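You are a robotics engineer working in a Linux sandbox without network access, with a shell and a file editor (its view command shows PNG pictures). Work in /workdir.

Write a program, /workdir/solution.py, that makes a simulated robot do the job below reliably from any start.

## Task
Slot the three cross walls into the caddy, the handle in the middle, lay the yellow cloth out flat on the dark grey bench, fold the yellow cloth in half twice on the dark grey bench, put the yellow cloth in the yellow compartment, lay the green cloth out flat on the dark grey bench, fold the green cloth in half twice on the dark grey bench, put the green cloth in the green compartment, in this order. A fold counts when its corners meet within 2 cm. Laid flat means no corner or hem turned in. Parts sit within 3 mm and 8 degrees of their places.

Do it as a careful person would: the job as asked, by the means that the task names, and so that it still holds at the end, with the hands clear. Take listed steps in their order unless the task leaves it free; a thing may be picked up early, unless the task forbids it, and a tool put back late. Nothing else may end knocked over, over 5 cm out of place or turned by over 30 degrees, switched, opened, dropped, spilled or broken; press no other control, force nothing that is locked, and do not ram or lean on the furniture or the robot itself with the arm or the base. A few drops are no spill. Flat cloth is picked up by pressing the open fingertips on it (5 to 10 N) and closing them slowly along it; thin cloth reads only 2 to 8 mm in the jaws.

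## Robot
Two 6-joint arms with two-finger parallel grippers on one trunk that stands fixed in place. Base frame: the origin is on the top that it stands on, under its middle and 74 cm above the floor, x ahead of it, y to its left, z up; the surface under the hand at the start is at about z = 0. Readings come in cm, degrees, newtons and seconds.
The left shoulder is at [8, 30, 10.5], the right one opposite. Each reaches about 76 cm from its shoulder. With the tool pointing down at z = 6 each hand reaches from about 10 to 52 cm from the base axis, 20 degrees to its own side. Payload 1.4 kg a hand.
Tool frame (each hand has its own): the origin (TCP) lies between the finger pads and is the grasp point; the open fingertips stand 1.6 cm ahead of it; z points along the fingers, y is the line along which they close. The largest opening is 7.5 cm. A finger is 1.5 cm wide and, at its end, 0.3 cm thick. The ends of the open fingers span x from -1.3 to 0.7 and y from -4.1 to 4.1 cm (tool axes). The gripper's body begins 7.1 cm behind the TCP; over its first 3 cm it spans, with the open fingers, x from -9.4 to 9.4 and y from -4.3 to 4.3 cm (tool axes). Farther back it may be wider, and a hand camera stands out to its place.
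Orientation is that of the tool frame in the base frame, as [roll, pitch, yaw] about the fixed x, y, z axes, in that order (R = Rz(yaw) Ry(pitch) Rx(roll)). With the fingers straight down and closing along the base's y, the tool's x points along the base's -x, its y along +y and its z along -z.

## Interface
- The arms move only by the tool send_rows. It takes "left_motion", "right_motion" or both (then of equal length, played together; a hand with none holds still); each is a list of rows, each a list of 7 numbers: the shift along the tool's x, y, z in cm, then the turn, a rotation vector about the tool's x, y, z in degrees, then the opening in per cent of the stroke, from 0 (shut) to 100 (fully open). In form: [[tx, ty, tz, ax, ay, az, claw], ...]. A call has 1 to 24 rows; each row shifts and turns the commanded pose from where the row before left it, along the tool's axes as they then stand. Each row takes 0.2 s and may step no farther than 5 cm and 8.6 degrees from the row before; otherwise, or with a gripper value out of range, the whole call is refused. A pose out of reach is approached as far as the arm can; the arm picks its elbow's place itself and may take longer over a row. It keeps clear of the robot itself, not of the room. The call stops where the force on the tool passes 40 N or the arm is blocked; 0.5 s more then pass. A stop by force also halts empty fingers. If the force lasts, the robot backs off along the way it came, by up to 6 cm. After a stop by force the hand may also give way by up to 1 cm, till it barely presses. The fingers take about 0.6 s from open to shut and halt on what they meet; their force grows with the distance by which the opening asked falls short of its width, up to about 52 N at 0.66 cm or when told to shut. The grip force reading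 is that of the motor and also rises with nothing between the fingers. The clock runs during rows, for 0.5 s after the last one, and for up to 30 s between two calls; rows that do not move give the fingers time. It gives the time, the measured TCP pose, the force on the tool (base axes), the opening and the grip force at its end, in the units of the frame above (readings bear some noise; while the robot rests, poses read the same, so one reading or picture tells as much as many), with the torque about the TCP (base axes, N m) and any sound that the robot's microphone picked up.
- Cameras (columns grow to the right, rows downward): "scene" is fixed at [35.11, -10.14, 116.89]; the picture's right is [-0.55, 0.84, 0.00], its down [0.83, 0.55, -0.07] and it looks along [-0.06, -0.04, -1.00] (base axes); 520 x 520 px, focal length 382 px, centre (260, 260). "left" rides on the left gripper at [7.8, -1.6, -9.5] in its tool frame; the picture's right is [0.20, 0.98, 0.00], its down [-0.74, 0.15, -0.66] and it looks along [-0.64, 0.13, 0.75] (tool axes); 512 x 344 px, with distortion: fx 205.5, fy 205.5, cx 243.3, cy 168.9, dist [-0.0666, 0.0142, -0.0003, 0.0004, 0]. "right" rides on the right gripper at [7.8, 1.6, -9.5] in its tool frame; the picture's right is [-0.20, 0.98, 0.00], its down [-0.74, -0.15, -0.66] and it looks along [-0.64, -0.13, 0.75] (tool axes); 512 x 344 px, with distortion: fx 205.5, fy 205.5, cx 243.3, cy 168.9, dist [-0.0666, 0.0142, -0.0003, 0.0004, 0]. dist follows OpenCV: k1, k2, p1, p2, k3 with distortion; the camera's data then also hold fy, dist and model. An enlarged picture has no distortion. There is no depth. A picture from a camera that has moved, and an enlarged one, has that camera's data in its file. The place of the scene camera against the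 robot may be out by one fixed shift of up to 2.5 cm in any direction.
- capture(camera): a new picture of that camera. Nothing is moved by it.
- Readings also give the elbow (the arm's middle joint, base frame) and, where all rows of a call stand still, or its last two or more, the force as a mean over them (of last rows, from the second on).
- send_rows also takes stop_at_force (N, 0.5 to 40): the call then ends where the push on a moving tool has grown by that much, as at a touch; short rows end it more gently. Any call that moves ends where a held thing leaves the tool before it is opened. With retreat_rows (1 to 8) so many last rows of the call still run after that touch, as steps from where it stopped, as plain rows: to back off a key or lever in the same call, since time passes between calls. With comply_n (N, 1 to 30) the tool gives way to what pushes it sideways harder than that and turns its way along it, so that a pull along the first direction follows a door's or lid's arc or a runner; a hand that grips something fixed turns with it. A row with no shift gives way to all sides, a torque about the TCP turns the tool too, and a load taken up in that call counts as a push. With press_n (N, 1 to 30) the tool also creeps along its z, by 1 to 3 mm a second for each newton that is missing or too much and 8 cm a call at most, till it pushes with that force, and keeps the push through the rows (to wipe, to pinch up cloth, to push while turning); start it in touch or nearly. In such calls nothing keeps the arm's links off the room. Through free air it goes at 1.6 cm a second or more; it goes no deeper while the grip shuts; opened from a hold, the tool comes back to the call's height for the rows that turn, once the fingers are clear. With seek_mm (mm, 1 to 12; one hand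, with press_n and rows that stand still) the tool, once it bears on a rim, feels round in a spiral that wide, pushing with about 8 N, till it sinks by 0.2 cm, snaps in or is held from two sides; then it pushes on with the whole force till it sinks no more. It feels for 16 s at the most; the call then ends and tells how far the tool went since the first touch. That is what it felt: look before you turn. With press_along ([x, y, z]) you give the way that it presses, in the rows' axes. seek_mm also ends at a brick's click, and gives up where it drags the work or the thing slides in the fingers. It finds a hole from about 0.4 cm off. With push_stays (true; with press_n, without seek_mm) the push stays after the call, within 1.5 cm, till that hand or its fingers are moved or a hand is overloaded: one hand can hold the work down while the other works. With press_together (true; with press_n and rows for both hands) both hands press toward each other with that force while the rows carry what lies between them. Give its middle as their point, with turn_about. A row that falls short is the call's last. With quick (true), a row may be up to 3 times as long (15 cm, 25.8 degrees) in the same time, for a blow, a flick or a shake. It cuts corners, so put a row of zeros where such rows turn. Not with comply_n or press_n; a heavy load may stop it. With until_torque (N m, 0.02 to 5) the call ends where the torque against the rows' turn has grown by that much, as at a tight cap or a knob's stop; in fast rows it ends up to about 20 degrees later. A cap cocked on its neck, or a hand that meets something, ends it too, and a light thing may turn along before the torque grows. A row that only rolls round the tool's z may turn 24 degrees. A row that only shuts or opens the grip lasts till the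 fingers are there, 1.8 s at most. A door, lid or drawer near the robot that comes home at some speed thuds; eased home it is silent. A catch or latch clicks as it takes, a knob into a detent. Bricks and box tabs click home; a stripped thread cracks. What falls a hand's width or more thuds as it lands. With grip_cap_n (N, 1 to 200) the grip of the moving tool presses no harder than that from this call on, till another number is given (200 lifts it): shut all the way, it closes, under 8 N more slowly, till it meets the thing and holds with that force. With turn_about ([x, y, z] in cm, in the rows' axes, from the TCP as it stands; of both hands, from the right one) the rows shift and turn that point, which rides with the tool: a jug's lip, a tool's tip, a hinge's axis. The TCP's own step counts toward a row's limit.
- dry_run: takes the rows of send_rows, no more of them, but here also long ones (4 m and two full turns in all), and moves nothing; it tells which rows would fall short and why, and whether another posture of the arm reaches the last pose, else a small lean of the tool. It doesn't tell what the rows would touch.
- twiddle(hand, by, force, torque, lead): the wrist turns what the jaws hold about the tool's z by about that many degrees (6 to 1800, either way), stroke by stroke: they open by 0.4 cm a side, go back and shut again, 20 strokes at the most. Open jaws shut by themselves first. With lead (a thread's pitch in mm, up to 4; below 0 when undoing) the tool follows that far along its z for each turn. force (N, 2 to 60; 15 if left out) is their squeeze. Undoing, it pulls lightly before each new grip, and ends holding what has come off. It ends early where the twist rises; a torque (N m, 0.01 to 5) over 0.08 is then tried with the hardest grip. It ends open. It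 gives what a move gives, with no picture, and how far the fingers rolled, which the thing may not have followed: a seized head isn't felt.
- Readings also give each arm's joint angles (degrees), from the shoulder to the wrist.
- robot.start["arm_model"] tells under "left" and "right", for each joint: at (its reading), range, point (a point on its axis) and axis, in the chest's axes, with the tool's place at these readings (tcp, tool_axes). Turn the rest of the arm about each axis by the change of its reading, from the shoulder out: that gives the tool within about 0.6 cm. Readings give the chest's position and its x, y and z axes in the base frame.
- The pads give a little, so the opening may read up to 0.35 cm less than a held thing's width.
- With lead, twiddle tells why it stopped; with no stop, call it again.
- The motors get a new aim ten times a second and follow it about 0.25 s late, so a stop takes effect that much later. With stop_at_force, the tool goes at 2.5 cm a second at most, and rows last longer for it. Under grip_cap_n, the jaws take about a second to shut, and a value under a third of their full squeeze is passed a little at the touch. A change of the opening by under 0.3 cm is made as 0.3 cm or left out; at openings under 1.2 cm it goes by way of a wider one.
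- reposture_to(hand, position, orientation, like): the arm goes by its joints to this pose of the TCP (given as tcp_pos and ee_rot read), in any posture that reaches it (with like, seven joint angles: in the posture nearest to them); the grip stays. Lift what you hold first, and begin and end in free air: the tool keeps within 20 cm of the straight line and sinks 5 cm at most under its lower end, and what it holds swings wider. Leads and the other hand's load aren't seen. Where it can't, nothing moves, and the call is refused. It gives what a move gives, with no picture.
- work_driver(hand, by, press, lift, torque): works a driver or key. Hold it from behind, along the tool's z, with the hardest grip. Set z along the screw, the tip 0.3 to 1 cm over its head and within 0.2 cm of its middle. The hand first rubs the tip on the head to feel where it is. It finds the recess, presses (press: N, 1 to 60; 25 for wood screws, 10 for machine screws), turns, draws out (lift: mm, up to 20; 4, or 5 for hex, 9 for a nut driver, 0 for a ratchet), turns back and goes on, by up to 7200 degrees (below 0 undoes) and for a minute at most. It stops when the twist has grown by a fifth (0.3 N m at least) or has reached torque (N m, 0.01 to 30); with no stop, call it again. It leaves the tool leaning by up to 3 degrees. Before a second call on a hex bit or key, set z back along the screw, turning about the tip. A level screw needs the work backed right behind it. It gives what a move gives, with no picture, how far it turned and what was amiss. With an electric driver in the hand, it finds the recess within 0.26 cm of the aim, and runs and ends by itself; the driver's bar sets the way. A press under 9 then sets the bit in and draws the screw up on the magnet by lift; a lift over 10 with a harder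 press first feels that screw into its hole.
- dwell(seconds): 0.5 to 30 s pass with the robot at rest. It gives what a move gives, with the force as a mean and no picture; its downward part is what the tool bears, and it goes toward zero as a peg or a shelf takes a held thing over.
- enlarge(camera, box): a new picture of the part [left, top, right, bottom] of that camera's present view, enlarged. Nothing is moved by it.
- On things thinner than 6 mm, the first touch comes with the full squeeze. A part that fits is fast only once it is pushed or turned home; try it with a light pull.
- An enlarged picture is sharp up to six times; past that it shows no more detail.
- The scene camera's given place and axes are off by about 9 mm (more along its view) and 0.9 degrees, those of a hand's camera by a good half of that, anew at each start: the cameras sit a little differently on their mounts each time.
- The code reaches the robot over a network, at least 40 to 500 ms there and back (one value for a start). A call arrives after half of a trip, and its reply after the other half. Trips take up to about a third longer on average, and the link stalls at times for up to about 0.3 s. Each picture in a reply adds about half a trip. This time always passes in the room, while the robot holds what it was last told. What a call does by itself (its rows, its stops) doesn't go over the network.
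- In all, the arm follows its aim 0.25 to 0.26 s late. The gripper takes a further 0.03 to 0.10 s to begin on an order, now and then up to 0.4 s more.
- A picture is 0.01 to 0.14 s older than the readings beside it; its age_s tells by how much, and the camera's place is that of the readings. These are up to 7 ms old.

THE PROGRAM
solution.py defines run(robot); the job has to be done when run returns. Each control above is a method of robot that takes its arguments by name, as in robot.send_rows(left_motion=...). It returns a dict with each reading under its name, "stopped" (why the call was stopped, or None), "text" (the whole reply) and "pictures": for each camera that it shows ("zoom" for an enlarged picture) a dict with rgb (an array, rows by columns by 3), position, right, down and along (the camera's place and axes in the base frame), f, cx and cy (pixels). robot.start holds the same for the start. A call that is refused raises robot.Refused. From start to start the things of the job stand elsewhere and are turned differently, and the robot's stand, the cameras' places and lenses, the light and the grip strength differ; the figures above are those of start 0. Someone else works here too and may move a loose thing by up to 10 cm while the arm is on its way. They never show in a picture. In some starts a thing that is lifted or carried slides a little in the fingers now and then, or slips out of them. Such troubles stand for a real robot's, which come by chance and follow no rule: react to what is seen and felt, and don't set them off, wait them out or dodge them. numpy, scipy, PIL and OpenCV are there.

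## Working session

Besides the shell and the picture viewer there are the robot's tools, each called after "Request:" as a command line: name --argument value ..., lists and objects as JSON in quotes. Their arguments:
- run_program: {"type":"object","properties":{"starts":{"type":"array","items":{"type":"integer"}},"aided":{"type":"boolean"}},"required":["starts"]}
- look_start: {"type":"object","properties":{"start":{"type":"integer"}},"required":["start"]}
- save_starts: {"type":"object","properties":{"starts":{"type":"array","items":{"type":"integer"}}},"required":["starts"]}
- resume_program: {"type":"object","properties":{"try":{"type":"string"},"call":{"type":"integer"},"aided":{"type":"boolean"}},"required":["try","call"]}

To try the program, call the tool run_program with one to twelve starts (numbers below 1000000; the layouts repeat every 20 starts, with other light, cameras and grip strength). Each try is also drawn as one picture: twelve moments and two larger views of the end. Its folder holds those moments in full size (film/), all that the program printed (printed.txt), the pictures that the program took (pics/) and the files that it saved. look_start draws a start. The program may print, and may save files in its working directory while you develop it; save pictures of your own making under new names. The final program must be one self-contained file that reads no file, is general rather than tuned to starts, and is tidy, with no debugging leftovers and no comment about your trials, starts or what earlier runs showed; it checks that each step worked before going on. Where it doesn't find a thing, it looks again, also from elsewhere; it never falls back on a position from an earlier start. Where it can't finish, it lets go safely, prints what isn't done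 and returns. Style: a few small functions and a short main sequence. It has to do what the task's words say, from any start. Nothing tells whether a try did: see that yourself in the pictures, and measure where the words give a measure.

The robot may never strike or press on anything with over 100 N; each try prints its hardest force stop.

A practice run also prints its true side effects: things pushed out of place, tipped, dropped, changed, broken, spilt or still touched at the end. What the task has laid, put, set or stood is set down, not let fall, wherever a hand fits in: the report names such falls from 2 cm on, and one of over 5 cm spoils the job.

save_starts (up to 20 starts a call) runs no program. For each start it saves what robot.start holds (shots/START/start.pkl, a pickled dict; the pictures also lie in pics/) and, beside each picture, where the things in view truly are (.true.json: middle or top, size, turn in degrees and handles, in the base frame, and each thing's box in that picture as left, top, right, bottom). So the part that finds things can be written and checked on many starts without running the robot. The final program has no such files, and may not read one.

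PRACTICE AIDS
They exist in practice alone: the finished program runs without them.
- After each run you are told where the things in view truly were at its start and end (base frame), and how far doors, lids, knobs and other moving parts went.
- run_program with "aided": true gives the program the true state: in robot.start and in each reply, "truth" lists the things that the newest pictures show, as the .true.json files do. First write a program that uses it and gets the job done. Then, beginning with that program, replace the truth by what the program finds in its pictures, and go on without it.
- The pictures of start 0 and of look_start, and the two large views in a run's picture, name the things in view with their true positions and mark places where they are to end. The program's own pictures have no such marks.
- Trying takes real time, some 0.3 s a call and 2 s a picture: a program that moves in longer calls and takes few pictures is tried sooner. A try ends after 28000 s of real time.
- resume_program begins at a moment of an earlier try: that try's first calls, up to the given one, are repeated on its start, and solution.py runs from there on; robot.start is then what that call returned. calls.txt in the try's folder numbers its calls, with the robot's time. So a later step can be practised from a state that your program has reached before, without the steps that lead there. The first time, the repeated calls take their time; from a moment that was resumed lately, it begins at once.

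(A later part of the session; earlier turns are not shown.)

Request:
run_program --starts '[20,21,22,23,24,25,26,27,28,29,30,31]' --aided true

```text
start 20: the program ran to its end; ended at 54 s after 28 calls; force stops 0; side effects: caddy divider is still touched; picture: runs/057_start20/film.png
truly, at the start (base frame, cm): end wall middle [27.3, -18.4, 2.3], turned 165.0 degrees; handle wall middle [28.1, -15.3, 3.6], turned 165.0 degrees; end wall middle [28.9, -12.2, 2.3], turned 165.0 degrees; yellow cloth middle [43.2, -65.6, 0.0], its own corners [[59.5, -76.8, -2.7], [54.6, -49.3, 0.1], [26.7, -54.8, 0.1], [32.8, -82.3, 0.3]], 100% lying open; yellow compartment top [40.4, 5.5, 0.5], turned 90.0 degrees; green cloth middle [15.8, -65.2, 0.1], its own corners [[25.3, -83.5, 0.1], [33.9, -56.8, 0.1], [7.1, -47.6, 0.1], [-1.6, -74.4, 0.1]], 100% lying open; green compartment top [21.6, 5.5, 0.5], turned 90.0 degrees; wall rest middle [28.1, -15.3, 0.8], turned 75.0 degrees; cloth caddy middle [31.0, 5.5, 2.0], turned 90.0 degrees
truly, at the end (base frame, cm): end wall middle [27.3, -18.2, 2.3], turned 165.0 degrees; handle wall middle [31.1, 4.9, 11.6], turned -91.0 degrees; end wall middle [29.0, -12.0, 2.3], turned 165.0 degrees; yellow cloth middle [43.2, -65.6, 0.0], its own corners [[59.5, -76.8, -2.7], [54.6, -49.3, 0.1], [26.7, -54.8, 0.1], [32.8, -82.3, 0.3]], 100% lying open; dark grey bench top [18.5, -29.0, 0.0], turned 90.0 degrees; yellow compartment top [40.4, 5.5, 0.5], turned 90.0 degrees; green cloth middle [15.8, -65.2, 0.1], its own corners [[25.3, -83.5, 0.1], [33.9, -56.8, 0.1], [7.1, -47.6, 0.1], [-1.6, -74.4, 0.1]], 100% lying open; green compartment top [21.6, 5.5, 0.5], turned 90.0 degrees; cloth caddy middle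 [31.0, 5.5, 2.0], turned 90.0 degrees; wall rest middle [28.2, -15.1, 0.8], turned 75.0 degrees; wipes carton middle [-8.0, 24.0, 5.5], turned 86.0 degrees

start 21: the program ran to its end; ended at 112 s after 63 calls; force stops 0; side effects: caddy end1 is still touched; picture: runs/057_start21/film.png
truly, at the start (base frame, cm): end wall middle [19.2, -18.5, 2.3], turned 155.0 degrees; handle wall middle [20.5, -15.6, 3.6], turned 155.0 degrees; end wall middle [21.9, -12.7, 2.3], turned 155.0 degrees; yellow cloth middle [38.9, -61.6, 0.0], its own corners [[54.2, -75.4, 0.1], [52.8, -47.3, 0.1], [24.5, -48.3, 0.1], [25.8, -76.4, 0.1]], 100% lying open; dark grey bench top [18.5, -29.0, 0.0], turned 90.0 degrees; yellow compartment top [40.4, 5.5, 0.5], turned 90.0 degrees; green cloth middle [13.1, -65.6, 0.1], its own corners [[29.8, -77.7, 0.1], [25.4, -49.9, 0.2], [-2.7, -53.9, 0.1], [1.7, -81.7, 0.1]], 100% lying open; green compartment top [21.6, 5.5, 0.5], turned 90.0 degrees; wall rest middle [20.5, -15.6, 0.8], turned 65.0 degrees; cloth caddy middle [31.0, 5.5, 2.0], turned 90.0 degrees
truly, at the end (base frame, cm): end wall middle [19.3, -18.1, 2.3], turned 155.0 degrees; handle wall middle [31.7, 16.2, 3.6], turned -65.0 degrees; end wall middle [50.1, 4.2, 5.7], turned -91.0 degrees; yellow cloth middle [38.9, -61.6, 0.0], its own corners [[54.2, -75.4, 0.1], [52.8, -47.3, 0.1], [24.5, -48.3, 0.1], [25.8, -76.4, 0.1]], 100% lying open; yellow compartment top [40.2, 20.0, 0.5], turned 115.0 degrees; green cloth middle [13.1, -65.6, 0.1], its own corners [[29.8, -77.7, 0.1], [25.4, -49.9, 0.2], [-2.7, -53.9, 0.1], [1.7, -81.7, 0.1]], 100% lying open; green compartment top [23.2, 12.2, 0.5], turned 115.0 degrees; cloth caddy middle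 [31.7, 16.1, 2.0], turned 115.0 degrees; wall rest middle [20.7, -15.1, 0.8], turned 65.0 degrees

start 22: the program ran to its end; ended at 834 s after 448 calls; force stops 0; side effects: none; picture: runs/057_start22/film.png
truly, at the start (base frame, cm): end wall middle [29.9, -26.4, 2.3], turned 157.0 degrees; handle wall middle [31.1, -23.4, 3.6], turned 157.0 degrees; end wall middle [32.3, -20.5, 2.3], turned 157.0 degrees; yellow cloth middle [36.7, -59.3, 0.1], its own corners [[49.9, -75.1, 0.1], [52.5, -47.1, 0.1], [24.3, -44.0, 0.1], [21.7, -72.0, 0.3]], 100% lying open; dark grey bench top [13.5, -29.0, 0.0], turned 90.0 degrees; yellow compartment top [35.4, 5.5, 0.5], turned 90.0 degrees; green cloth middle [6.9, -61.0, 0.0], its own corners [[19.7, -77.2, 0.1], [23.0, -49.2, 0.1], [-5.1, -45.4, 0.1], [-8.4, -73.4, 0.1]], 100% lying open; green compartment top [16.6, 5.5, 0.5], turned 90.0 degrees; wall rest middle [31.1, -23.4, 0.8], turned 67.0 degrees; cloth caddy middle [26.0, 5.5, 2.0], turned 90.0 degrees
truly, at the end (base frame, cm): end wall middle [44.6, 5.5, 2.3], turned -90.0 degrees; handle wall middle [25.8, 5.6, 3.6], turned -90.0 degrees; end wall middle [7.0, 5.5, 2.3], turned -90.0 degrees; yellow cloth middle [35.4, 4.9, 1.2], its own corners [[38.8, -3.1, 0.8], [41.6, 0.1, 0.7], [42.0, -2.1, 0.6], [42.4, -0.4, 0.7]], 26% lying open; dark grey bench top [13.5, -29.0, 0.0], turned 90.0 degrees; yellow compartment top [35.2, 5.5, 0.5], turned 90.0 degrees; green cloth middle [17.5, 5.2, 1.0], its own corners [[22.8, -2.2, 1.0], [24.8, -2.1, 0.9], [24.4, -1.9, 0.6], [19.7, -0.4, 1.4]], 29% lying open; green compartment top [16.4, 5.6, 0.5], turned 90.0 degrees; cloth caddy middle [25.8, 5.5, 2.0], turned 90.0 degrees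; wall rest middle [-9.4, -38.4, 0.8], turned -45.0 degrees; wipes carton middle [-13.0, 24.0, 5.5], turned 86.0 degrees

start 23: the program ran to its end; ended at 862 s after 449 calls; force stops 0; side effects: none; picture: runs/057_start23/film.png
truly, at the start (base frame, cm): end wall middle [26.5, -19.2, 2.3], turned 162.0 degrees; handle wall middle [27.4, -16.2, 3.6], turned 162.0 degrees; end wall middle [28.4, -13.1, 2.3], turned 162.0 degrees; yellow cloth middle [43.9, -64.1, 0.0], its own corners [[55.8, -81.0, 0.1], [58.3, -53.3, -3.7], [32.8, -47.8, 0.1], [27.9, -75.6, 0.1]], 100% lying open; yellow compartment top [40.4, 5.5, 0.5], turned 90.0 degrees; green cloth middle [14.5, -67.4, 0.0], its own corners [[28.9, -82.1, 0.1], [29.3, -54.0, 0.1], [0.9, -53.2, 0.1], [0.6, -81.3, 0.1]], 100% lying open; green compartment top [21.6, 5.5, 0.5], turned 90.0 degrees; wall rest middle [27.4, -16.2, 0.8], turned 72.0 degrees; cloth caddy middle [31.0, 5.5, 2.0], turned 90.0 degrees
truly, at the end (base frame, cm): end wall middle [51.5, 1.4, 2.3], turned -95.0 degrees; handle wall middle [32.8, 2.9, 3.6], turned -95.0 degrees; end wall middle [14.0, 4.5, 2.3], turned -95.0 degrees; yellow cloth middle [42.8, 1.0, 1.2], its own corners [[47.5, -5.6, 1.3], [49.8, -4.9, 1.0], [49.6, -7.2, 0.6], [50.7, -0.9, 0.6]], 29% lying open; dark grey bench top [18.5, -29.0, 0.0], turned 90.0 degrees; yellow compartment top [42.1, 2.2, 0.5], turned 85.0 degrees; green cloth middle [22.0, 5.2, 1.3], its own corners [[26.3, 0.0, 0.7], [18.7, 2.2, 0.8], [28.3, -2.9, 0.6], [23.9, -0.1, 3.1]], 26% lying open; green compartment top [23.4, 3.8, 0.5], turned 85.0 degrees; cloth caddy middle [32.7, 3.0, 2.0], turned 85.0 degrees; wall rest middle [-8.1, -38.5, 0.8],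 turned -45.0 degrees; wipes carton middle [-8.0, 24.0, 5.5], turned 86.0 degrees

start 24: the program ran to its end; ended at 719 s after 448 calls; force stops 0; side effects: none; picture: runs/057_start24/film.png
truly, at the start (base frame, cm): end wall middle [25.0, -26.5, 2.3], turned -143.0 degrees; handle wall middle [23.1, -24.0, 3.6], turned -143.0 degrees; end wall middle [21.2, -21.4, 2.3], turned -143.0 degrees; yellow cloth middle [36.0, -59.9, 0.1], its own corners [[51.4, -73.6, 0.1], [49.8, -45.5, 0.1], [21.4, -46.7, 0.1], [23.1, -74.8, 0.3]], 100% lying open; dark grey bench top [13.5, -29.0, 0.0], turned 90.0 degrees; yellow compartment top [35.4, 5.5, 0.5], turned 90.0 degrees; green cloth middle [8.8, -65.7, 0.1], its own corners [[23.9, -79.7, 0.1], [22.9, -51.7, 0.2], [-5.5, -52.2, 0.1], [-4.4, -80.3, 0.1]], 100% lying open; green compartment top [16.6, 5.5, 0.5], turned 90.0 degrees; wall rest middle [23.1, -24.0, 0.8], turned 127.0 degrees; cloth caddy middle [26.0, 5.5, 2.0], turned 90.0 degrees
truly, at the end (base frame, cm): end wall middle [44.8, 5.8, 2.3], turned -90.0 degrees; handle wall middle [26.0, 5.5, 3.6], turned -90.0 degrees; end wall middle [7.2, 5.6, 2.3], turned -90.0 degrees; yellow cloth middle [35.4, 4.9, 1.0], its own corners [[40.9, -3.0, 1.3], [41.6, -2.2, 0.9], [40.8, -3.4, 0.6], [40.3, 0.3, 2.5]], 29% lying open; dark grey bench top [13.5, -29.0, 0.0], turned 90.0 degrees; yellow compartment top [35.4, 5.7, 0.5], turned 90.0 degrees; green cloth middle [16.2, 6.0, 1.4], its own corners [[21.5, -0.6, 0.7], [20.5, -2.1, 0.9], [20.3, -3.2, 0.6], [19.2, 0.6, 0.9]], 26% lying open; green compartment top [16.6, 5.6, 0.5], turned 90.0 degrees; cloth caddy middle [26.0, 5.6, 2.0], turned 90.0 degrees; wall rest middle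 [-10.7, -39.8, 0.8], turned -44.0 degrees; wipes carton middle [-13.0, 24.0, 5.5], turned 86.0 degrees

start 25: the program ran to its end; ended at 732 s after 459 calls; force stops 0; side effects: caddy is still touched; picture: runs/057_start25/film.png
truly, at the start (base frame, cm): end wall middle [32.7, -21.4, 2.3], turned -143.0 degrees; handle wall middle [30.7, -18.9, 3.6], turned -143.0 degrees; end wall middle [28.8, -16.3, 2.3], turned -143.0 degrees; yellow cloth middle [34.2, -58.8, 0.0], its own corners [[49.8, -72.3, 0.1], [47.8, -44.3, 0.1], [19.5, -45.8, 0.1], [21.5, -73.8, 0.1]], 100% lying open; dark grey bench top [13.5, -29.0, 0.0], turned 90.0 degrees; yellow compartment top [35.4, 5.5, 0.5], turned 90.0 degrees; green cloth middle [7.6, -63.2, 0.1], its own corners [[24.2, -75.3, 0.1], [19.9, -47.5, 0.2], [-8.2, -51.5, 0.1], [-3.8, -79.3, 0.1]], 100% lying open; green compartment top [16.6, 5.5, 0.5], turned 90.0 degrees; wall rest middle [30.7, -18.9, 0.8], turned 127.0 degrees; cloth caddy middle [26.0, 5.5, 2.0], turned 90.0 degrees
truly, at the end (base frame, cm): end wall middle [45.6, 6.3, 2.3], turned -95.0 degrees; handle wall middle [26.8, 7.8, 3.6], turned -95.0 degrees; end wall middle [8.1, 9.4, 2.3], turned -95.0 degrees; yellow cloth middle [36.8, 7.6, 1.0], its own corners [[43.6, 2.4, 0.8], [43.3, -0.6, 1.0], [42.6, -1.7, 0.6], [42.8, 4.4, 1.1]], 30% lying open; dark grey bench top [13.5, -29.0, 0.0], turned 90.0 degrees; yellow compartment top [36.2, 7.1, 0.5], turned 85.0 degrees; green cloth middle [16.1, 5.5, 1.4], its own corners [[22.3, -0.9, 2.6], [21.1, -0.8, 3.6], [21.8, -0.9, 3.2], [22.0, 0.2, 1.4]], 24% lying open; green compartment top [17.4, 8.6, 0.5], turned 85.0 degrees; cloth caddy middle [26.8, 7.9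, 2.0], turned 85.0 degrees; wall rest middle [-9.3, -38.8, 0.8], turned -45.0 degrees

start 26: the program ran to its end; ended at 722 s after 433 calls; force stops 0; side effects: none; picture: runs/057_start26/film.png
truly, at the start (base frame, cm): end wall middle [26.0, -22.8, 2.3], turned 165.0 degrees; handle wall middle [26.8, -19.7, 3.6], turned 165.0 degrees; end wall middle [27.6, -16.6, 2.3], turned 165.0 degrees; yellow cloth middle [35.5, -66.4, 0.0], its own corners [[47.2, -83.4, 0.1], [52.4, -55.7, 0.1], [24.5, -50.1, 0.1], [19.4, -77.7, 0.1]], 100% lying open; dark grey bench top [13.5, -29.0, 0.0], turned 90.0 degrees; yellow compartment top [35.4, 5.5, 0.5], turned 90.0 degrees; green cloth middle [9.3, -65.5, 0.1], its own corners [[21.0, -82.5, 0.1], [26.2, -54.8, 0.1], [-1.6, -49.2, 0.1], [-6.8, -76.8, 0.1]], 100% lying open; green compartment top [16.6, 5.5, 0.5], turned 90.0 degrees; wall rest middle [26.8, -19.7, 0.8], turned 75.0 degrees; cloth caddy middle [26.0, 5.5, 2.0], turned 90.0 degrees
truly, at the end (base frame, cm): end wall middle [44.7, 5.5, 2.3], turned -90.0 degrees; handle wall middle [25.9, 5.6, 3.6], turned -90.0 degrees; end wall middle [7.1, 5.4, 2.3], turned -90.0 degrees; yellow cloth middle [35.3, 4.8, 1.1], its own corners [[40.3, -3.6, 2.3], [40.3, -2.7, 0.7], [39.9, -3.5, 0.6], [40.7, -0.7, 0.8]], 27% lying open; dark grey bench top [13.5, -29.0, 0.0], turned 90.0 degrees; yellow compartment top [35.3, 5.5, 0.5], turned 90.0 degrees; green cloth middle [16.3, 6.3, 1.1], its own corners [[22.3, -0.8, 1.0], [22.0, 0.0, 0.8], [22.3, -2.1, 0.6], [21.4, 0.2, 1.1]], 29% lying open; green compartment top [16.5, 5.5, 0.5], turned 90.0 degrees; cloth caddy middle [25.9, 5.5, 2.0], turned 90.0 degrees; wall rest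 middle [-9.6, -38.8, 0.8], turned -45.0 degrees

start 27: the program ran to its end; ended at 753 s after 435 calls; force stops 0; side effects: none; picture: runs/057_start27/film.png
truly, at the start (base frame, cm): end wall middle [27.3, -17.7, 2.3], turned -145.0 degrees; handle wall middle [25.5, -15.1, 3.6], turned -145.0 degrees; end wall middle [23.7, -12.5, 2.3], turned -145.0 degrees; yellow cloth middle [35.9, -66.9, 0.1], its own corners [[48.9, -82.9, 0.1], [51.8, -54.9, 0.1], [23.7, -51.5, 0.1], [20.8, -79.5, 0.3]], 100% lying open; yellow compartment top [35.4, 5.5, 0.5], turned 90.0 degrees; green cloth middle [10.4, -60.7, 0.1], its own corners [[24.0, -76.2, 0.1], [25.9, -48.1, 0.1], [-2.4, -45.8, 0.1], [-4.2, -73.8, 0.1]], 100% lying open; green compartment top [16.6, 5.5, 0.5], turned 90.0 degrees; wall rest middle [25.5, -15.1, 0.8], turned 125.0 degrees; cloth caddy middle [26.0, 5.5, 2.0], turned 90.0 degrees
truly, at the end (base frame, cm): end wall middle [7.2, 5.5, 2.3], turned -90.0 degrees; handle wall middle [26.0, 5.4, 4.1], turned -90.0 degrees; end wall middle [44.7, 5.6, 2.3], turned -90.0 degrees; yellow cloth middle [36.1, 2.5, 1.9], its own corners [[41.3, -3.2, 4.3], [42.4, -6.5, 4.0], [42.8, -6.7, 3.3], [43.1, 9.8, 1.3]], 35% lying open; dark grey bench top [13.5, -29.0, 0.0], turned 90.0 degrees; yellow compartment top [35.4, 5.6, 0.5], turned 90.0 degrees; green cloth middle [17.7, 5.1, 1.0], its own corners [[24.4, -1.2, 0.8], [25.0, -1.2, 0.7], [25.3, -1.4, 0.6], [23.0, 0.5, 1.9]], 27% lying open; green compartment top [16.6, 5.5, 0.5], turned 90.0 degrees; cloth caddy middle [26.0, 5.6, 2.0], turned 90.0 degrees; wall rest middle [-10.1, -38.6, 0.8], turned -45.0 degrees; wipes carton middle [-13.0, 24.0, 5.5], turned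 86.0 degrees

start 28: the program ran to its end; ended at 92 s after 55 calls; force stops 0; side effects: caddy end1 is still touched; picture: runs/057_start28/film.png
truly, at the start (base frame, cm): end wall middle [22.8, -17.9, 2.3], turned -157.0 degrees; handle wall middle [21.5, -15.0, 3.6], turned -157.0 degrees; end wall middle [20.3, -12.0, 2.3], turned -157.0 degrees; yellow cloth middle [38.1, -58.9, 0.0], its own corners [[50.6, -75.3, 0.1], [53.5, -47.5, -2.2], [26.4, -43.1, 0.1], [22.6, -71.0, 0.1]], 100% lying open; dark grey bench top [13.5, -29.0, 0.0], turned 90.0 degrees; yellow compartment top [35.4, 5.5, 0.5], turned 90.0 degrees; green cloth middle [11.3, -68.4, 0.1], its own corners [[24.4, -84.3, 0.1], [27.2, -56.3, 0.1], [-1.0, -53.1, 0.1], [-3.7, -81.1, 0.1]], 100% lying open; green compartment top [16.6, 5.5, 0.5], turned 90.0 degrees; wall rest middle [21.5, -15.0, 0.8], turned 113.0 degrees; cloth caddy middle [26.0, 5.5, 2.0], turned 90.0 degrees
truly, at the end (base frame, cm): end wall middle [22.7, -17.8, 2.3], turned -158.0 degrees; handle wall middle [26.9, 16.4, 3.6], turned -68.0 degrees; end wall middle [45.0, 4.1, 6.5], turned -91.0 degrees; yellow cloth middle [38.1, -58.9, 0.0], its own corners [[50.6, -75.3, 0.1], [53.5, -47.5, -2.2], [26.4, -43.1, 0.1], [22.6, -71.0, 0.1]], 100% lying open; dark grey bench top [13.5, -29.0, 0.0], turned 90.0 degrees; yellow compartment top [35.5, 20.1, 0.5], turned 112.0 degrees; green cloth middle [11.3, -68.4, 0.1], its own corners [[24.4, -84.3, 0.1], [27.2, -56.3, 0.1], [-1.0, -53.1, 0.1], [-3.7, -81.1, 0.1]], 100% lying open; green compartment top [18.1, 13.0, 0.5], turned 112.0 degrees; cloth caddy middle [26.8, 16.5, 2.0], turned 112.0 degrees; wall rest middle [21.5, -14.9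, 0.8], turned 112.0 degrees

start 29: the program ran to its end; ended at 761 s after 425 calls; force stops 0; side effects: none; picture: runs/057_start29/film.png
truly, at the start (base frame, cm): end wall middle [23.6, -17.8, 2.3], turned -176.0 degrees; handle wall middle [23.4, -14.6, 3.6], turned -176.0 degrees; end wall middle [23.2, -11.4, 2.3], turned -176.0 degrees; yellow cloth middle [38.0, -60.6, 0.0], its own corners [[48.3, -78.5, 0.1], [53.4, -51.4, -3.7], [28.5, -43.4, 0.1], [21.0, -70.5, 0.1]], 100% lying open; dark grey bench top [13.5, -29.0, 0.0], turned 90.0 degrees; yellow compartment top [35.4, 5.5, 0.5], turned 90.0 degrees; green cloth middle [13.1, -61.0, 0.1], its own corners [[27.7, -75.6, 0.1], [27.8, -47.5, 0.2], [-0.6, -46.9, 0.1], [-0.7, -75.0, 0.1]], 100% lying open; green compartment top [16.6, 5.5, 0.5], turned 90.0 degrees; wall rest middle [23.4, -14.6, 0.8], turned 94.0 degrees; cloth caddy middle [26.0, 5.5, 2.0], turned 90.0 degrees
truly, at the end (base frame, cm): end wall middle [44.8, 5.4, 2.3], turned -90.0 degrees; handle wall middle [26.0, 5.6, 3.6], turned -90.0 degrees; end wall middle [7.2, 5.5, 2.3], turned -90.0 degrees; yellow cloth middle [34.7, 5.5, 1.2], its own corners [[40.9, -0.6, 0.8], [40.0, -1.3, 0.8], [40.5, -3.3, 0.6], [41.6, 1.1, 1.0]], 29% lying open; dark grey bench top [13.5, -29.0, 0.0], turned 90.0 degrees; yellow compartment top [35.4, 5.5, 0.5], turned 90.0 degrees; green cloth middle [15.8, 5.9, 1.1], its own corners [[19.1, 0.1, 0.8], [22.1, -1.9, 1.0], [20.2, -3.3, 0.6], [22.1, 1.7, 1.4]], 28% lying open; green compartment top [16.6, 5.5, 0.5], turned 90.0 degrees; cloth caddy middle [26.0, 5.5, 2.0], turned 90.0 degrees; wall rest middle [-9.9, -38.8, 0.8], turned -45.0 degrees

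start 30: the program ran to its end; ended at 736 s after 455 calls; force stops 0; side effects: none; picture: runs/057_start30/film.png
truly, at the start (base frame, cm): end wall middle [29.4, -23.1, 2.3], turned 174.0 degrees; handle wall middle [29.7, -19.9, 3.6], turned 174.0 degrees; end wall middle [30.1, -16.8, 2.3], turned 174.0 degrees; yellow cloth middle [39.0, -66.0, 0.0], its own corners [[52.2, -81.9, 0.1], [53.2, -54.0, -3.0], [26.7, -50.7, 0.1], [24.0, -78.7, 0.3]], 100% lying open; dark grey bench top [13.5, -29.0, 0.0], turned 90.0 degrees; yellow compartment top [35.4, 5.5, 0.5], turned 90.0 degrees; green cloth middle [12.1, -60.5, 0.1], its own corners [[24.0, -77.3, 0.2], [28.8, -49.6, 0.1], [1.0, -44.3, 0.1], [-3.8, -72.0, 0.1]], 100% lying open; green compartment top [16.6, 5.5, 0.5], turned 90.0 degrees; wall rest middle [29.7, -19.9, 0.8], turned 84.0 degrees; cloth caddy middle [26.0, 5.5, 2.0], turned 90.0 degrees
truly, at the end (base frame, cm): end wall middle [44.8, 5.8, 2.3], turned -90.0 degrees; handle wall middle [26.0, 5.8, 3.6], turned -90.0 degrees; end wall middle [7.2, 5.6, 2.3], turned -90.0 degrees; yellow cloth middle [35.5, 4.6, 1.1], its own corners [[38.2, -2.6, 0.7], [41.3, -2.2, 0.8], [42.0, -3.3, 0.6], [43.0, 1.7, 0.6]], 28% lying open; dark grey bench top [13.5, -29.0, 0.0], turned 90.0 degrees; yellow compartment top [35.4, 5.8, 0.5], turned 90.0 degrees; green cloth middle [16.1, 4.6, 1.2], its own corners [[19.9, -1.8, 0.8], [22.2, -2.8, 0.7], [22.4, -2.6, 0.6], [22.8, 0.5, 1.4]], 26% lying open; green compartment top [16.6, 5.6, 0.5], turned 90.0 degrees; cloth caddy middle [26.0, 5.7, 2.0], turned 90.0 degrees; wall rest middle [-9.7, -38.4, 0.8], turned -45.0 degrees; wipes carton middle [-13.0, 24.0, 5.5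], turned 86.0 degrees

start 31: the program ran to its end; ended at 546 s after 337 calls; force stops 0; side effects: yellow cloth on the floor; picture: runs/057_start31/film.png
truly, at the start (base frame, cm): end wall middle [31.4, -20.7, 2.3], turned 176.0 degrees; handle wall middle [31.6, -17.5, 3.6], turned 176.0 degrees; end wall middle [31.8, -14.3, 2.3], turned 176.0 degrees; yellow cloth middle [44.3, -66.8, 0.0], its own corners [[59.3, -79.3, -3.2], [57.0, -51.4, 0.1], [28.8, -54.8, 0.1], [32.7, -82.7, 0.1]], 100% lying open; yellow compartment top [40.4, 5.5, 0.5], turned 90.0 degrees; green cloth middle [16.2, -71.2, 0.1], its own corners [[34.1, -81.5, 0.3], [26.8, -54.3, 0.1], [-0.8, -61.3, 0.1], [6.6, -88.4, 0.1]], 100% lying open; green compartment top [21.6, 5.5, 0.5], turned 90.0 degrees; wall rest middle [31.6, -17.5, 0.8], turned 86.0 degrees; cloth caddy middle [31.0, 5.5, 2.0], turned 90.0 degrees
truly, at the end (base frame, cm): end wall middle [12.2, 5.5, 2.3], turned -90.0 degrees; handle wall middle [31.0, 5.5, 3.6], turned -90.0 degrees; end wall middle [49.8, 5.3, 2.3], turned -90.0 degrees; dark grey bench top [18.5, -29.0, 0.0], turned 90.0 degrees; yellow compartment top [40.4, 5.4, 0.5], turned 90.0 degrees; green cloth middle [21.6, 4.3, 1.2], its own corners [[25.9, -3.7, 2.4], [27.1, -1.1, 0.7], [28.0, -2.9, 0.6], [28.8, -0.9, 0.9]], 27% lying open; green compartment top [21.6, 5.4, 0.5], turned 90.0 degrees; cloth caddy middle [31.0, 5.4, 2.0], turned 90.0 degrees; wall rest middle [-9.7, -38.7, 0.8], turned -46.0 degrees; wipes carton middle [-8.0, 24.0, 5.5], turned 86.0 degrees
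```

```bash
cd /workdir && ls && wc -l src/*.py && cat mk.sh && cat e25.py
```

```text
__pycache__
an.py
an2.py
an3.py
an4.py
calfit.pkl
dev.py
e1.py
e10.py
e11.py
e12.py
e13.py
e14.py
e15.py
e16.py
e17.py
e18.py
e19.py
e2.py
e20.py
e21.py
e22.py
e23.py
e24.py
e25.py
e3.py
e4.py
e5.py
e6.py
e7.py
e8.py
e9.py
ed.py
geo.py
kin.py
last.sh
lg.sh
lib.py
lib0.py
mk.sh
mock.py
mockc.py
mockr.py
mont.py
old
pics
pics.py
runs
sh.sh
shots
solution.py
src
start0
t1.py
t10.py
t11.py
t12.py
t13.py
t14.py
t15.py
t16.py
t17.py
t18.py
t19.py
t2.py
t20.py
t21.py
t22.py
t23.py
t24.py
t25.py
t3.py
t4.py
t5.py
t6.py
t7.py
t8.py
t9.py
v
x_lib.py
   98 src/a_head.py
  213 src/b_arm.py
   99 src/c_view.py
  231 src/d_fit.py
   67 src/e_calibrate.py
   77 src/f_cell.py
  197 src/g_walls.py
  328 src/h_cloth.py
  102 src/z_dev.py
 1412 total
cd /workdir; cat src/[a-y]_*.py src/z_dev.py $1 > solution.py
def run(robot):
    cell=DEV['cell']=Cell(Spy(robot))
    rng=np.random.default_rng(int(robot.start['pictures']['scene']['rgb'].astype(int).sum()))
    pick=lambda *v: v[rng.integers(len(v))]
    try:
        survey(cell); cell.find_rest()
        for index in (0,1,-1): mark(cell,f'wall{index}'); slot_wall(cell,index)
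        cell.home=cell.rest.pose; mark(cell,'rest')
        move_rest(cell,A(-10.5,-39,0))
        for colour in ('yellow','green'):
            DEV['colour']=colour; mark(cell,colour); p=None
            try:
              for stage,f in (('flat',lay_flat),('once',fold_once),('twice',fold_twice),('in',put_in)):
                DEV['par']=dict(low=pick(1.,1.5),tilt=pick(0,18),flat=pick(0,1),shift=pick(0,1),depth=4.2 if stage=='once' else pick(4.2,4.8),spread=.6,inset=2.5 if stage=='once' else pick(5.5,7)); note('PAR',stage,DEV['par'])
                DEV['stage']=stage; p=f(cell,colour,*([p] if p else [])); mark(cell,colour+stage,p=p)
            except Trouble as e:
                note('TROUBLE',e)
                if colour=='yellow':
                    for a in cell.arms: a.push=0
                    drive({a:[(None,None,3),(at(a.aim[0],10),)] for a in cell.arms})
                    slide(cell,see_cloth(cell,colour,A(30,-22,0)),A(48,-60,0),0)
    except Exception: note(traceback.format_exc())
```

```bash
cd /workdir && cat src/h_cloth.py
```

```text
# ---------------------------------------------------------------- seeing the cloths

SIDE, CELL = 28.2, .2
DIAGONALS = np.array([[1, 1, 0], [-1, 1, 0], [-1, -1, 0], [1, -1, 0.]])


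class Patch(Placed):
    """A cloth's outline, with the rectangle round it, whose x lies within 45 degrees of `toward`."""

    def __init__(self, points, toward):
        self.points, self.area = points, len(points) * CELL ** 2
        middle, _, angle = cv2.minAreaRect(np.float32(points[:, :2]))
        self.angle = toward + wrap(angle - toward, 90)
        self.origin, self.axes = at(middle), turn(self.angle * UP)
        local = (points - self.origin) @ self.axes
        self.size = np.ptp(local, axis=0)[:2] + CELL
        reach = local @ DIAGONALS.T
        self.corners = np.array([points[r > r.max() - CELL].mean(0) for r in reach.T]) + CELL / 2 * DIAGONALS @ self.axes.T


def cloth_patch(cell, view, colour, toward):
    """The largest patch of this colour on the bench, or None."""
    grid = ground_grid((-25, -102), (62, 2), CELL, .15)
    mask = view.sample(grid, tints(view)[colour]) > .5
    for body in (cell.caddy, cell.rest):
        mask &= ~within((grid - body.origin) @ body.axes, *(body.high.max(0)[:2] + 1.2)).astype(bool)
    labels, count = ndimage.label(ndimage.binary_opening(mask, iterations=2))
    sizes = np.bincount(labels.ravel(), minlength=2)[1:]
    if sizes.max() * CELL ** 2 < 40:
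        return None
    return Patch(at([0, 0], -.15) + grid[ndimage.binary_fill_holes(labels == 1 + sizes.argmax())], toward)


def see_cloth(cell, colour, expected, toward=0.):
    """The cloth from above, with the arms out of the way of the place where it is expected."""
    for _ in range(3):
        if expected[1] < -42:
            cell.stand_aside(right=35, radius=36)
        else:
            cell.stand_aside()
        around = expected + 24 * DIAGONALS
        view = cell.overhead(None if expected[1] < -42 else around)
        patch = cloth_patch(cell, view, colour, toward) or cloth_patch(cell, cell.overhead(), colour, toward)
        if patch is None:
            expected = at([30, -85 - expected[1]])
        elif (patch.origin[1] < -42) == (expected[1] < -42):
            note(f'  see {colour} at {patch.origin[:2]} {patch.angle:.1f} size {patch.size} area {patch.area:.0f} {true_cloth(cell, colour, patch)}')  # dev
            keep_patch(view, patch)  # dev
            return patch
        else:
            expected = patch.origin
    raise Trouble(f'the {colour} cloth was not found')


def sight_hem(cell, view, colour, corner, outward, inward, inset, doubt=2.5):
    """The point of the hem at `inset` from this corner, as a hand's picture shows it; if it does not, as expected."""
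    expected = corner + inset * inward
    grid = ground_grid(np.minimum(corner, expected) - doubt - 1, np.maximum(corner, expected) + doubt + 1, .1, .2)
    labels, _ = ndimage.label(ndimage.binary_opening(view.sample(grid, tints(view)[colour]) > .5))
    points = grid[labels == 1 + np.argmax(np.bincount(labels.ravel(), minlength=2)[1:])] * [1, 1, 0]
    if len(points) < 100:
        return expected
    reach = points @ unit(outward - inward)
    tip = points[reach > reach.max() - .15].mean(0)
    band = points[abs((points - tip) @ inward - inset) < .5]
    found = tip + inset * inward + max((band - tip) @ outward, default=9) * outward
    ring = np.array([p + .5 * heading(a) for p in (tip, found) for a in range(0, 360, 45)])
    hidden = any((body.cast(view.origin, ring - view.origin)[0] < 1).any() for body in (cell.caddy, *cell.screens()))
    im = view.rgb.copy(); [cv2.circle(im, tuple(int(x) for x in view.pixels(p + .2 * UP)), 3, (255, 0, 255), 1) for p in (tip, found)]; keep_image(im, 's')  # dev
    note(f'   hem {(found - expected)[:2]} hidden {hidden}')  # dev
    return expected if hidden or dist(found, expected) > doubt or not view.holds(view.pixels(ring)).all() else found


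# ---------------------------------------------------------------- handling the cloths

PRESS, DEPTH, HELD = 8., 4.2, .1


def least_lean(arm, stops):
    """The least lean at which the hand reaches all stops (point, yaw), or None."""
    return next((lean for lean in range(5, 31) if all(arm.margin(p, tool(yaw, lean)) > 4 for p, yaw in stops)), 30)


def bear(arms, force):
    """Let the hands, which touch the bench, bear straight down with this force."""
    rows = {arm: [] for arm in arms}
    for arm in arms:
        for arm.push in np.linspace(arm.push, force, 5)[1:]:
            rows[arm] += arm.rows([(*arm.aim, arm.opening)])
    send(rows)


def press(spots):
    """Bring open fingertips down on the bench at a pose for each arm, till both fingers of each hand bear."""
    drive({arm: [raised(pose, 1.5)] for arm, pose in spots.items()}, step=2)
    settle(*spots, within=.15, tries=2)
    drive({arm: [pose] for arm, pose in spots.items()}, step=.5)
    for arm in spots: log(arm, 'touch')  # dev
    bear(spots, PRESS)
    rolls, last = dict.fromkeys(spots, 1.2), dict.fromkeys(spots, 0.)
    for _ in range(6):
        plans = {}
        for arm in spots:
            (tip, axes), axis = arm.aim, unit(np.cross(UP, arm.aim[1][:, 1]))
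            moment, lack = arm.read('moment') @ axis, PRESS - arm.read('wrist_force')[2]
            log(arm, f'level {moment:.2f} push {arm.push:.1f}')  # dev
            roll = np.sign(moment) * (abs(moment) > .016 * arm.opening and rolls[arm] > .4)
            rolls[arm] /= 2 if roll * last[arm] < 0 else 1
            if roll or lack > 2.5:
                arm.push = min(arm.push + np.clip(lack / 3, 0, 1.5), 1.6 * PRESS)
                plans[arm], last[arm] = [(tip - .03 * UP, turn(roll * rolls[arm] * axis) @ axes)], roll or last[arm]
        if not plans:
            break
        drive(plans)


def pinch(spots, way, opening):
    """Pin the cloth with one finger of each hand, and sweep its edge up with the other, which comes along `way`."""
    press(spots)
    shut = {arm: (tip + (opening / 2 - .05) * way, axes) for arm, (tip, axes) in spots.items()}
    try:
        drive({arm: [(at(pose[0], arm.aim[0][2]), None, 1.3)] for arm, pose in shut.items()}, grip=.35)
    except Slipped:
        pass
    for arm in spots:
        arm.opening = 0
    for _ in range(2):
        with contextlib.suppress(Slipped):
            send({arm: [[0] * 7] for arm in spots})
            break
    for arm in spots: log(arm, 'pinched')  # dev
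    held = {arm: (at(arm.pose[0], tip[2]), axes) for arm, (tip, axes) in spots.items()}
    bear(spots, 0)
    return held


def haul(plans, **how):
    """Move hands that hold cloth; layers that settle in the fingers stop the robot, which then goes on."""
    for _ in range(4):
        try:
            drive(plans, **how)
            plans = dict.fromkeys(plans, [])
        except Slipped:
            arm, stops = next(iter(plans.items()))
            nearest = int(np.argmin([np.linalg.norm(stop[0] - arm.aim[0]) for stop in stops]))
            plans = {arm: stops[nearest:] for arm, stops in plans.items()}
        if min(arm.width for arm in plans) < HELD:
            break
        if not any(plans.values()):
            return
    raise Slipped('the cloth is not in the fingers')


def fold_place(cell):
    return at([cell.right.base[0] + 24.7, cell.caddy.origin[1] - 14 - SIDE / 2])


def trail(patch, grip, path):
    """How far a cloth turns that is drawn along `path` by the point `grip`, given from its middle."""
    turned = 0.
    for step in np.diff(path, axis=0):
        turned += np.degrees(np.cross(turn(turned * UP) @ grip, step)[2] / (patch.size @ patch.size / 14 + grip @ grip))
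    return turned


def slide(cell, patch, goal, angle):
    """Draw the cloth to the goal by a fingertip, pressed on where that turns it to `angle` on the way."""
    arm, way, found = cell.right, unit(goal - patch.origin), []
    for x, y, quarter in itertools.product(np.linspace(-11, 11, 23), np.linspace(-11, 11, 23), (-90, 0, 90)):
        grip, by = patch.axes @ [x, y, 0], wrap(angle - patch.angle, 90) + quarter
        path = np.linspace(patch.origin + grip, goal + turn(by * UP) @ grip, 10)
        if grip @ way > 3 and abs(by) < 60 and all(19 < dist(p, arm.base) < 58 for p in path):
            found.append((abs(trail(patch, grip, path) - by) + abs(by) / 5 - grip @ way, len(found), path, by))
    if not found:
        raise Trouble('the cloth is out of reach')
    _, _, path, by = min(found)
    note(f' slide {patch.origin} -> {goal} by {by:.0f} cost {min(found)[0]:.0f} path {path[0]} {path[-1]}')  # dev
    yaw = bearing(path.mean(0) - arm.base)
    poses = [arm.reaching(p, arm.attitude(p, tool(yaw + turned))) for p, turned in zip(path, np.linspace(-by / 2, by / 2, 10))]
    arm.move(*arm.route(*raised(poses[0], 2), 9, 0))
    arm.move(poses[0], step=.8)
    bear([arm], 4)
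    log(arm, 'on')  # dev
    arm.move(*poses[1:], step=1.8)
    log(arm, 'slid')  # dev
    bear([arm], 0)
    arm.move((at(arm.pose[0], 6),), step=2)


def lay_flat(cell, colour):
    """Bring the cloth, flat and square, to where both hands reach it."""
    goal, expected = fold_place(cell), at([25, -62])
    for _ in range(5):
        patch = see_cloth(cell, colour, expected)
        if dist(patch.origin, goal) < 1.5 and -4 < patch.angle < 8:
            return patch
        expected = goal if patch.origin[0] > goal[0] - 6 else at([goal[0], patch.origin[1] + 4])
        (slide if dist(patch.origin, goal) > 6 else swivel)(cell, patch, expected, 2)
    raise Trouble(f'the {colour} cloth could not be laid flat')


def swivel(cell, patch, goal, angle):
    """Turn a cloth to this angle and bring it to the goal, under two pressed fingertips."""
    arm, by = cell.right, angle - patch.angle
    yaw = patch.angle + 90 * (patch.size[0] > 1.4 * patch.size[1])
    yaw += 180 * round((bearing(patch.origin - arm.base) - by / 2 - yaw) / 180)
    arm.move(*arm.route(patch.origin + 3 * UP, tool(yaw), 9, STROKE))
    press({arm: (patch.origin + .1 * UP, tool(yaw))})
    (start, axes), more = arm.aim, by * 1.04
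    arm.move((at([(start[0] + goal[0]) / 2, min(start[1], goal[1])], start[2]), turn(.8 * more * UP) @ axes),
             (at(goal, start[2]), turn(more * UP) @ axes), step=1.2, spin=3)
    log(arm, f'swivelled {by:.0f}')  # dev
    bear([arm], 0)
    arm.move((goal + 6 * UP,), step=2)


def arc(start, end, part):
    """The pose of a hand at this part of its way over from one pose to another."""
    run = end[0] - start[0]
    point = start[0] + run * (1 - np.cos(np.pi * part)) / 2 + .42 * np.linalg.norm(run) * np.sin(np.pi * part) * UP
    return point, turn(part * turn_of(end[1] @ start[1].T)) @ start[1]


def iron(hems, way, height):
    """Sweep a finger of each hand out to a pose on the hem, low enough to unroll it, and press it flat."""
    def stops(*steps):
        return {arm: [(tip + along * way + z * UP, turn(-5 * np.cross(UP, way)) @ axes, 3) for along, z in steps] for arm, (tip, axes) in hems.items()}

    drive(stops((-1.5, height), (.2, height)), step=.7)
    tr('swept', DEV['F'], hems, True)  # dev
    drive(stops((.8, .6), (.8, .3)), step=.3)
    bear(hems, PRESS)
    send({arm: [arm.row(inverse(arm.base, *arm.command))] * 5 for arm in hems})
    bear(hems, 0)
    drive(stops((.8, 4.5)), step=1.5)
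    tr('ironed', DEV['F'], hems, True)  # dev


def fold(cell, colour, patch, stances):
    """Take the far hem, carry it over and lay it on the near one. A stance is an inset, a yaw and a first and last lean."""
    par = DEV['par']; depth = par['depth']
    way, opening, arms = -patch.axes[:, 0], depth + .7, list(stances)
    inward = {arm: -arm.side * patch.axes[:, 1] for arm in arms}
    far, near = dict(zip(cell.arms, patch.corners[[0, 3]])), dict(zip(cell.arms, patch.corners[[1, 2]]))
    axes, last = ({arm: tool(patch.angle + stance[1], stance[k]) for arm, stance in stances.items()} for k in (2, 3))
    insets = {arm: stances[arm][0] * inward[arm] for arm in arms}

    def hem(arm, corner, outward, doubt=2.5):
        return sight_hem(cell, look(arm), colour, corner, outward, inward[arm], stances[arm][0], doubt)

    drive({arm: arm.route(*arm.reaching(far[arm] - 2.5 * inward[arm] + 8 * UP, arm.attitude(far[arm], axes[arm])), 10, opening) for arm in arms})
    drive({arm: [arm.reaching(far[arm] + insets[arm] - 1.3 * inward[arm] + 5.5 * UP, arm.attitude(far[arm], axes[arm]))] for arm in arms})
    starts = {arm: hem(arm, far[arm], -way) + stances[arm][2] / 90 * UP for arm in arms}
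    F = DEV['F'] = (patch.origin, patch.angle); tr('before', F); note('  stances', list(stances.values()))  # dev
    held = pinch({arm: (starts[arm] + (depth - opening / 2) * way, axes[arm]) for arm in arms}, way, opening)
    tr('pinched', F, arms, True)  # dev

    def landing(hems):
        ends = {arm: hems[arm] - (depth + .1) * way + (.3 if arm is cell.left else 0) * UP for arm in arms}
        if len(arms) > 1:
            spread = (dist(*ends.values()) - dist(*[pose[0] for pose in held.values()]) - par['spread']) / 2
            ends = {arm: end + spread * inward[arm] for arm, end in ends.items()}
        return {arm: (end, turn(par['tilt'] * np.cross(UP, way)) @ last[arm]) for arm, end in ends.items()}

    def above(ends, *steps):
        return {arm: [(tip + along * way + z * UP, axes) for along, z in steps] for arm, (tip, axes) in ends.items()}

    hems = {arm: near[arm] - way + insets[arm] for arm in arms}
    ends = landing(hems)
    haul({arm: [arc(held[arm], ends[arm], part) for part in (.14, .28, .4, .5)] for arm in arms}, step=1.4)
    hems = {arm: hem(arm, hems[arm] - insets[arm], way, 6) for arm in arms}
    tr('mid', F, arms, True)  # dev
    haul(above(landing(hems), *(((-7, 6.5), (-4.5, 4)) if par['flat'] else ((-6, 8), (-3, 6)))), step=1.2)
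    hems = {arm: hem(arm, hems[arm] - insets[arm], way) for arm in arms}
    ends = landing(hems)
    tr('over', F)  # dev
    haul(above(ends, (-2, 1 + par['low']) if par['flat'] else (-.8, 3.5), (0, par['low'])), step=1.)
    tr('down', F, arms, True)  # dev
    drive({arm: [(tip + par['shift'] * way + (max(par['low'], 1.1) + par['tilt'] / 60) * UP, None, 3)] for arm, (tip, _) in ends.items()}, grip=.8)
    tr('opened', F, arms, True)  # dev
    ends = {arm: (tip + (depth + .1) * way, last[arm]) for arm, (tip, _) in ends.items()}
    if len(arms) == 1:
        iron(ends, way, 1.5)
        drive(above({arm: (tip - insets[arm] + 1.3 * inward[arm], axes) for arm, (tip, axes) in ends.items()}, (-7, 4.5), (-7, 1.5)), step=1.5)
    iron({arm: (tip - insets[arm] + 1.3 * inward[arm], axes) for arm, (tip, axes) in ends.items()}, way, 1.2 if len(arms) > 1 else 1.5)
    drive({arm: [(tip - 10 * way - 3 * inward[arm] + 11 * UP,)] for arm, (tip, _) in ends.items()}, step=2.5)
    patch = see_cloth(cell, colour, patch.origin)
    tr('done', F)  # dev
    return patch


def fold_once(cell, colour, patch):
    lean = least_lean(cell.left, [(patch.corners[0] + patch.axes @ [-1.5, -1.3, 2], patch.angle - 90)])
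    return fold(cell, colour, patch, {cell.left: (2.5, -90, lean + 2, 10), cell.right: (2.5, -90, 5, 5)})


def fold_twice(cell, colour, patch):
    place = at([cell.right.base[0] + 26, cell.caddy.origin[1] - 22.5])
    for _ in range(3):
        swivel(cell, patch, place, 90 * (patch.size[1] > patch.size[0]))
        patch = see_cloth(cell, colour, place)
        if abs(patch.angle) < 8 and dist(patch.origin, place) < 2:
            break
    return fold(cell, colour, patch, {cell.right: (DEV['par']['inset'], 90, 5, 5)})


def put_in(cell, colour, patch):
    """Turn the cloth's fold toward its compartment, and draw it in by that over the side of the caddy."""
    arm, middle = cell.right, cell.caddy.point((1 if colour == 'yellow' else -1) * PITCH / 2, 0, 0)
    yaw = wrap(bearing(cell.caddy.axes[:, 0]), 180)
    way = heading(yaw + 90)
    place = np.maximum(middle - 22.5 * way, [arm.base[0] + 12.5, -99, 0])
    swivel(cell, patch, place, yaw + 90)
    patch = see_cloth(cell, colour, place, yaw + 90)
    back, opening = -patch.axes[:, 0], DEPTH + 1.3
    spot = patch.corners[[0, 3]].mean(0) + (DEPTH - opening / 2) * back + .1 * UP, tool(patch.angle - 90)
    arm.move(*arm.route(*raised(spot, 3), 10, opening))
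    F = DEV['F'] = (patch.origin, patch.angle); tr('before', F)  # dev
    tip, axes = pinch({arm: spot}, back, opening)[arm]
    tr('pinched', F, [arm])  # dev
    haul({arm: [(tip + 2 * UP, axes), *[(middle + along * way + height * UP, turn(-tilt * heading(yaw)) @ tool(yaw))
                                        for along, height, tilt in ((-14, 6.5, 10), (-5, 6.5, 10), (0, 4, 5), (3.6, 2.3, 0))]]}, step=1.2, spin=4)
    tr('laid', (middle, yaw + 90), [arm])  # dev
    arm.move((middle + 4.3 * way + 3 * UP, None, 3), grip=.8)
    arm.move((arm.aim[0] + 9 * UP,), step=1.5)
    cell.stand_aside(); keep_image(cell.overhead(cell.caddy.corners()).rgb, 'e'); tr('done', (middle, yaw + 90))  # dev
```

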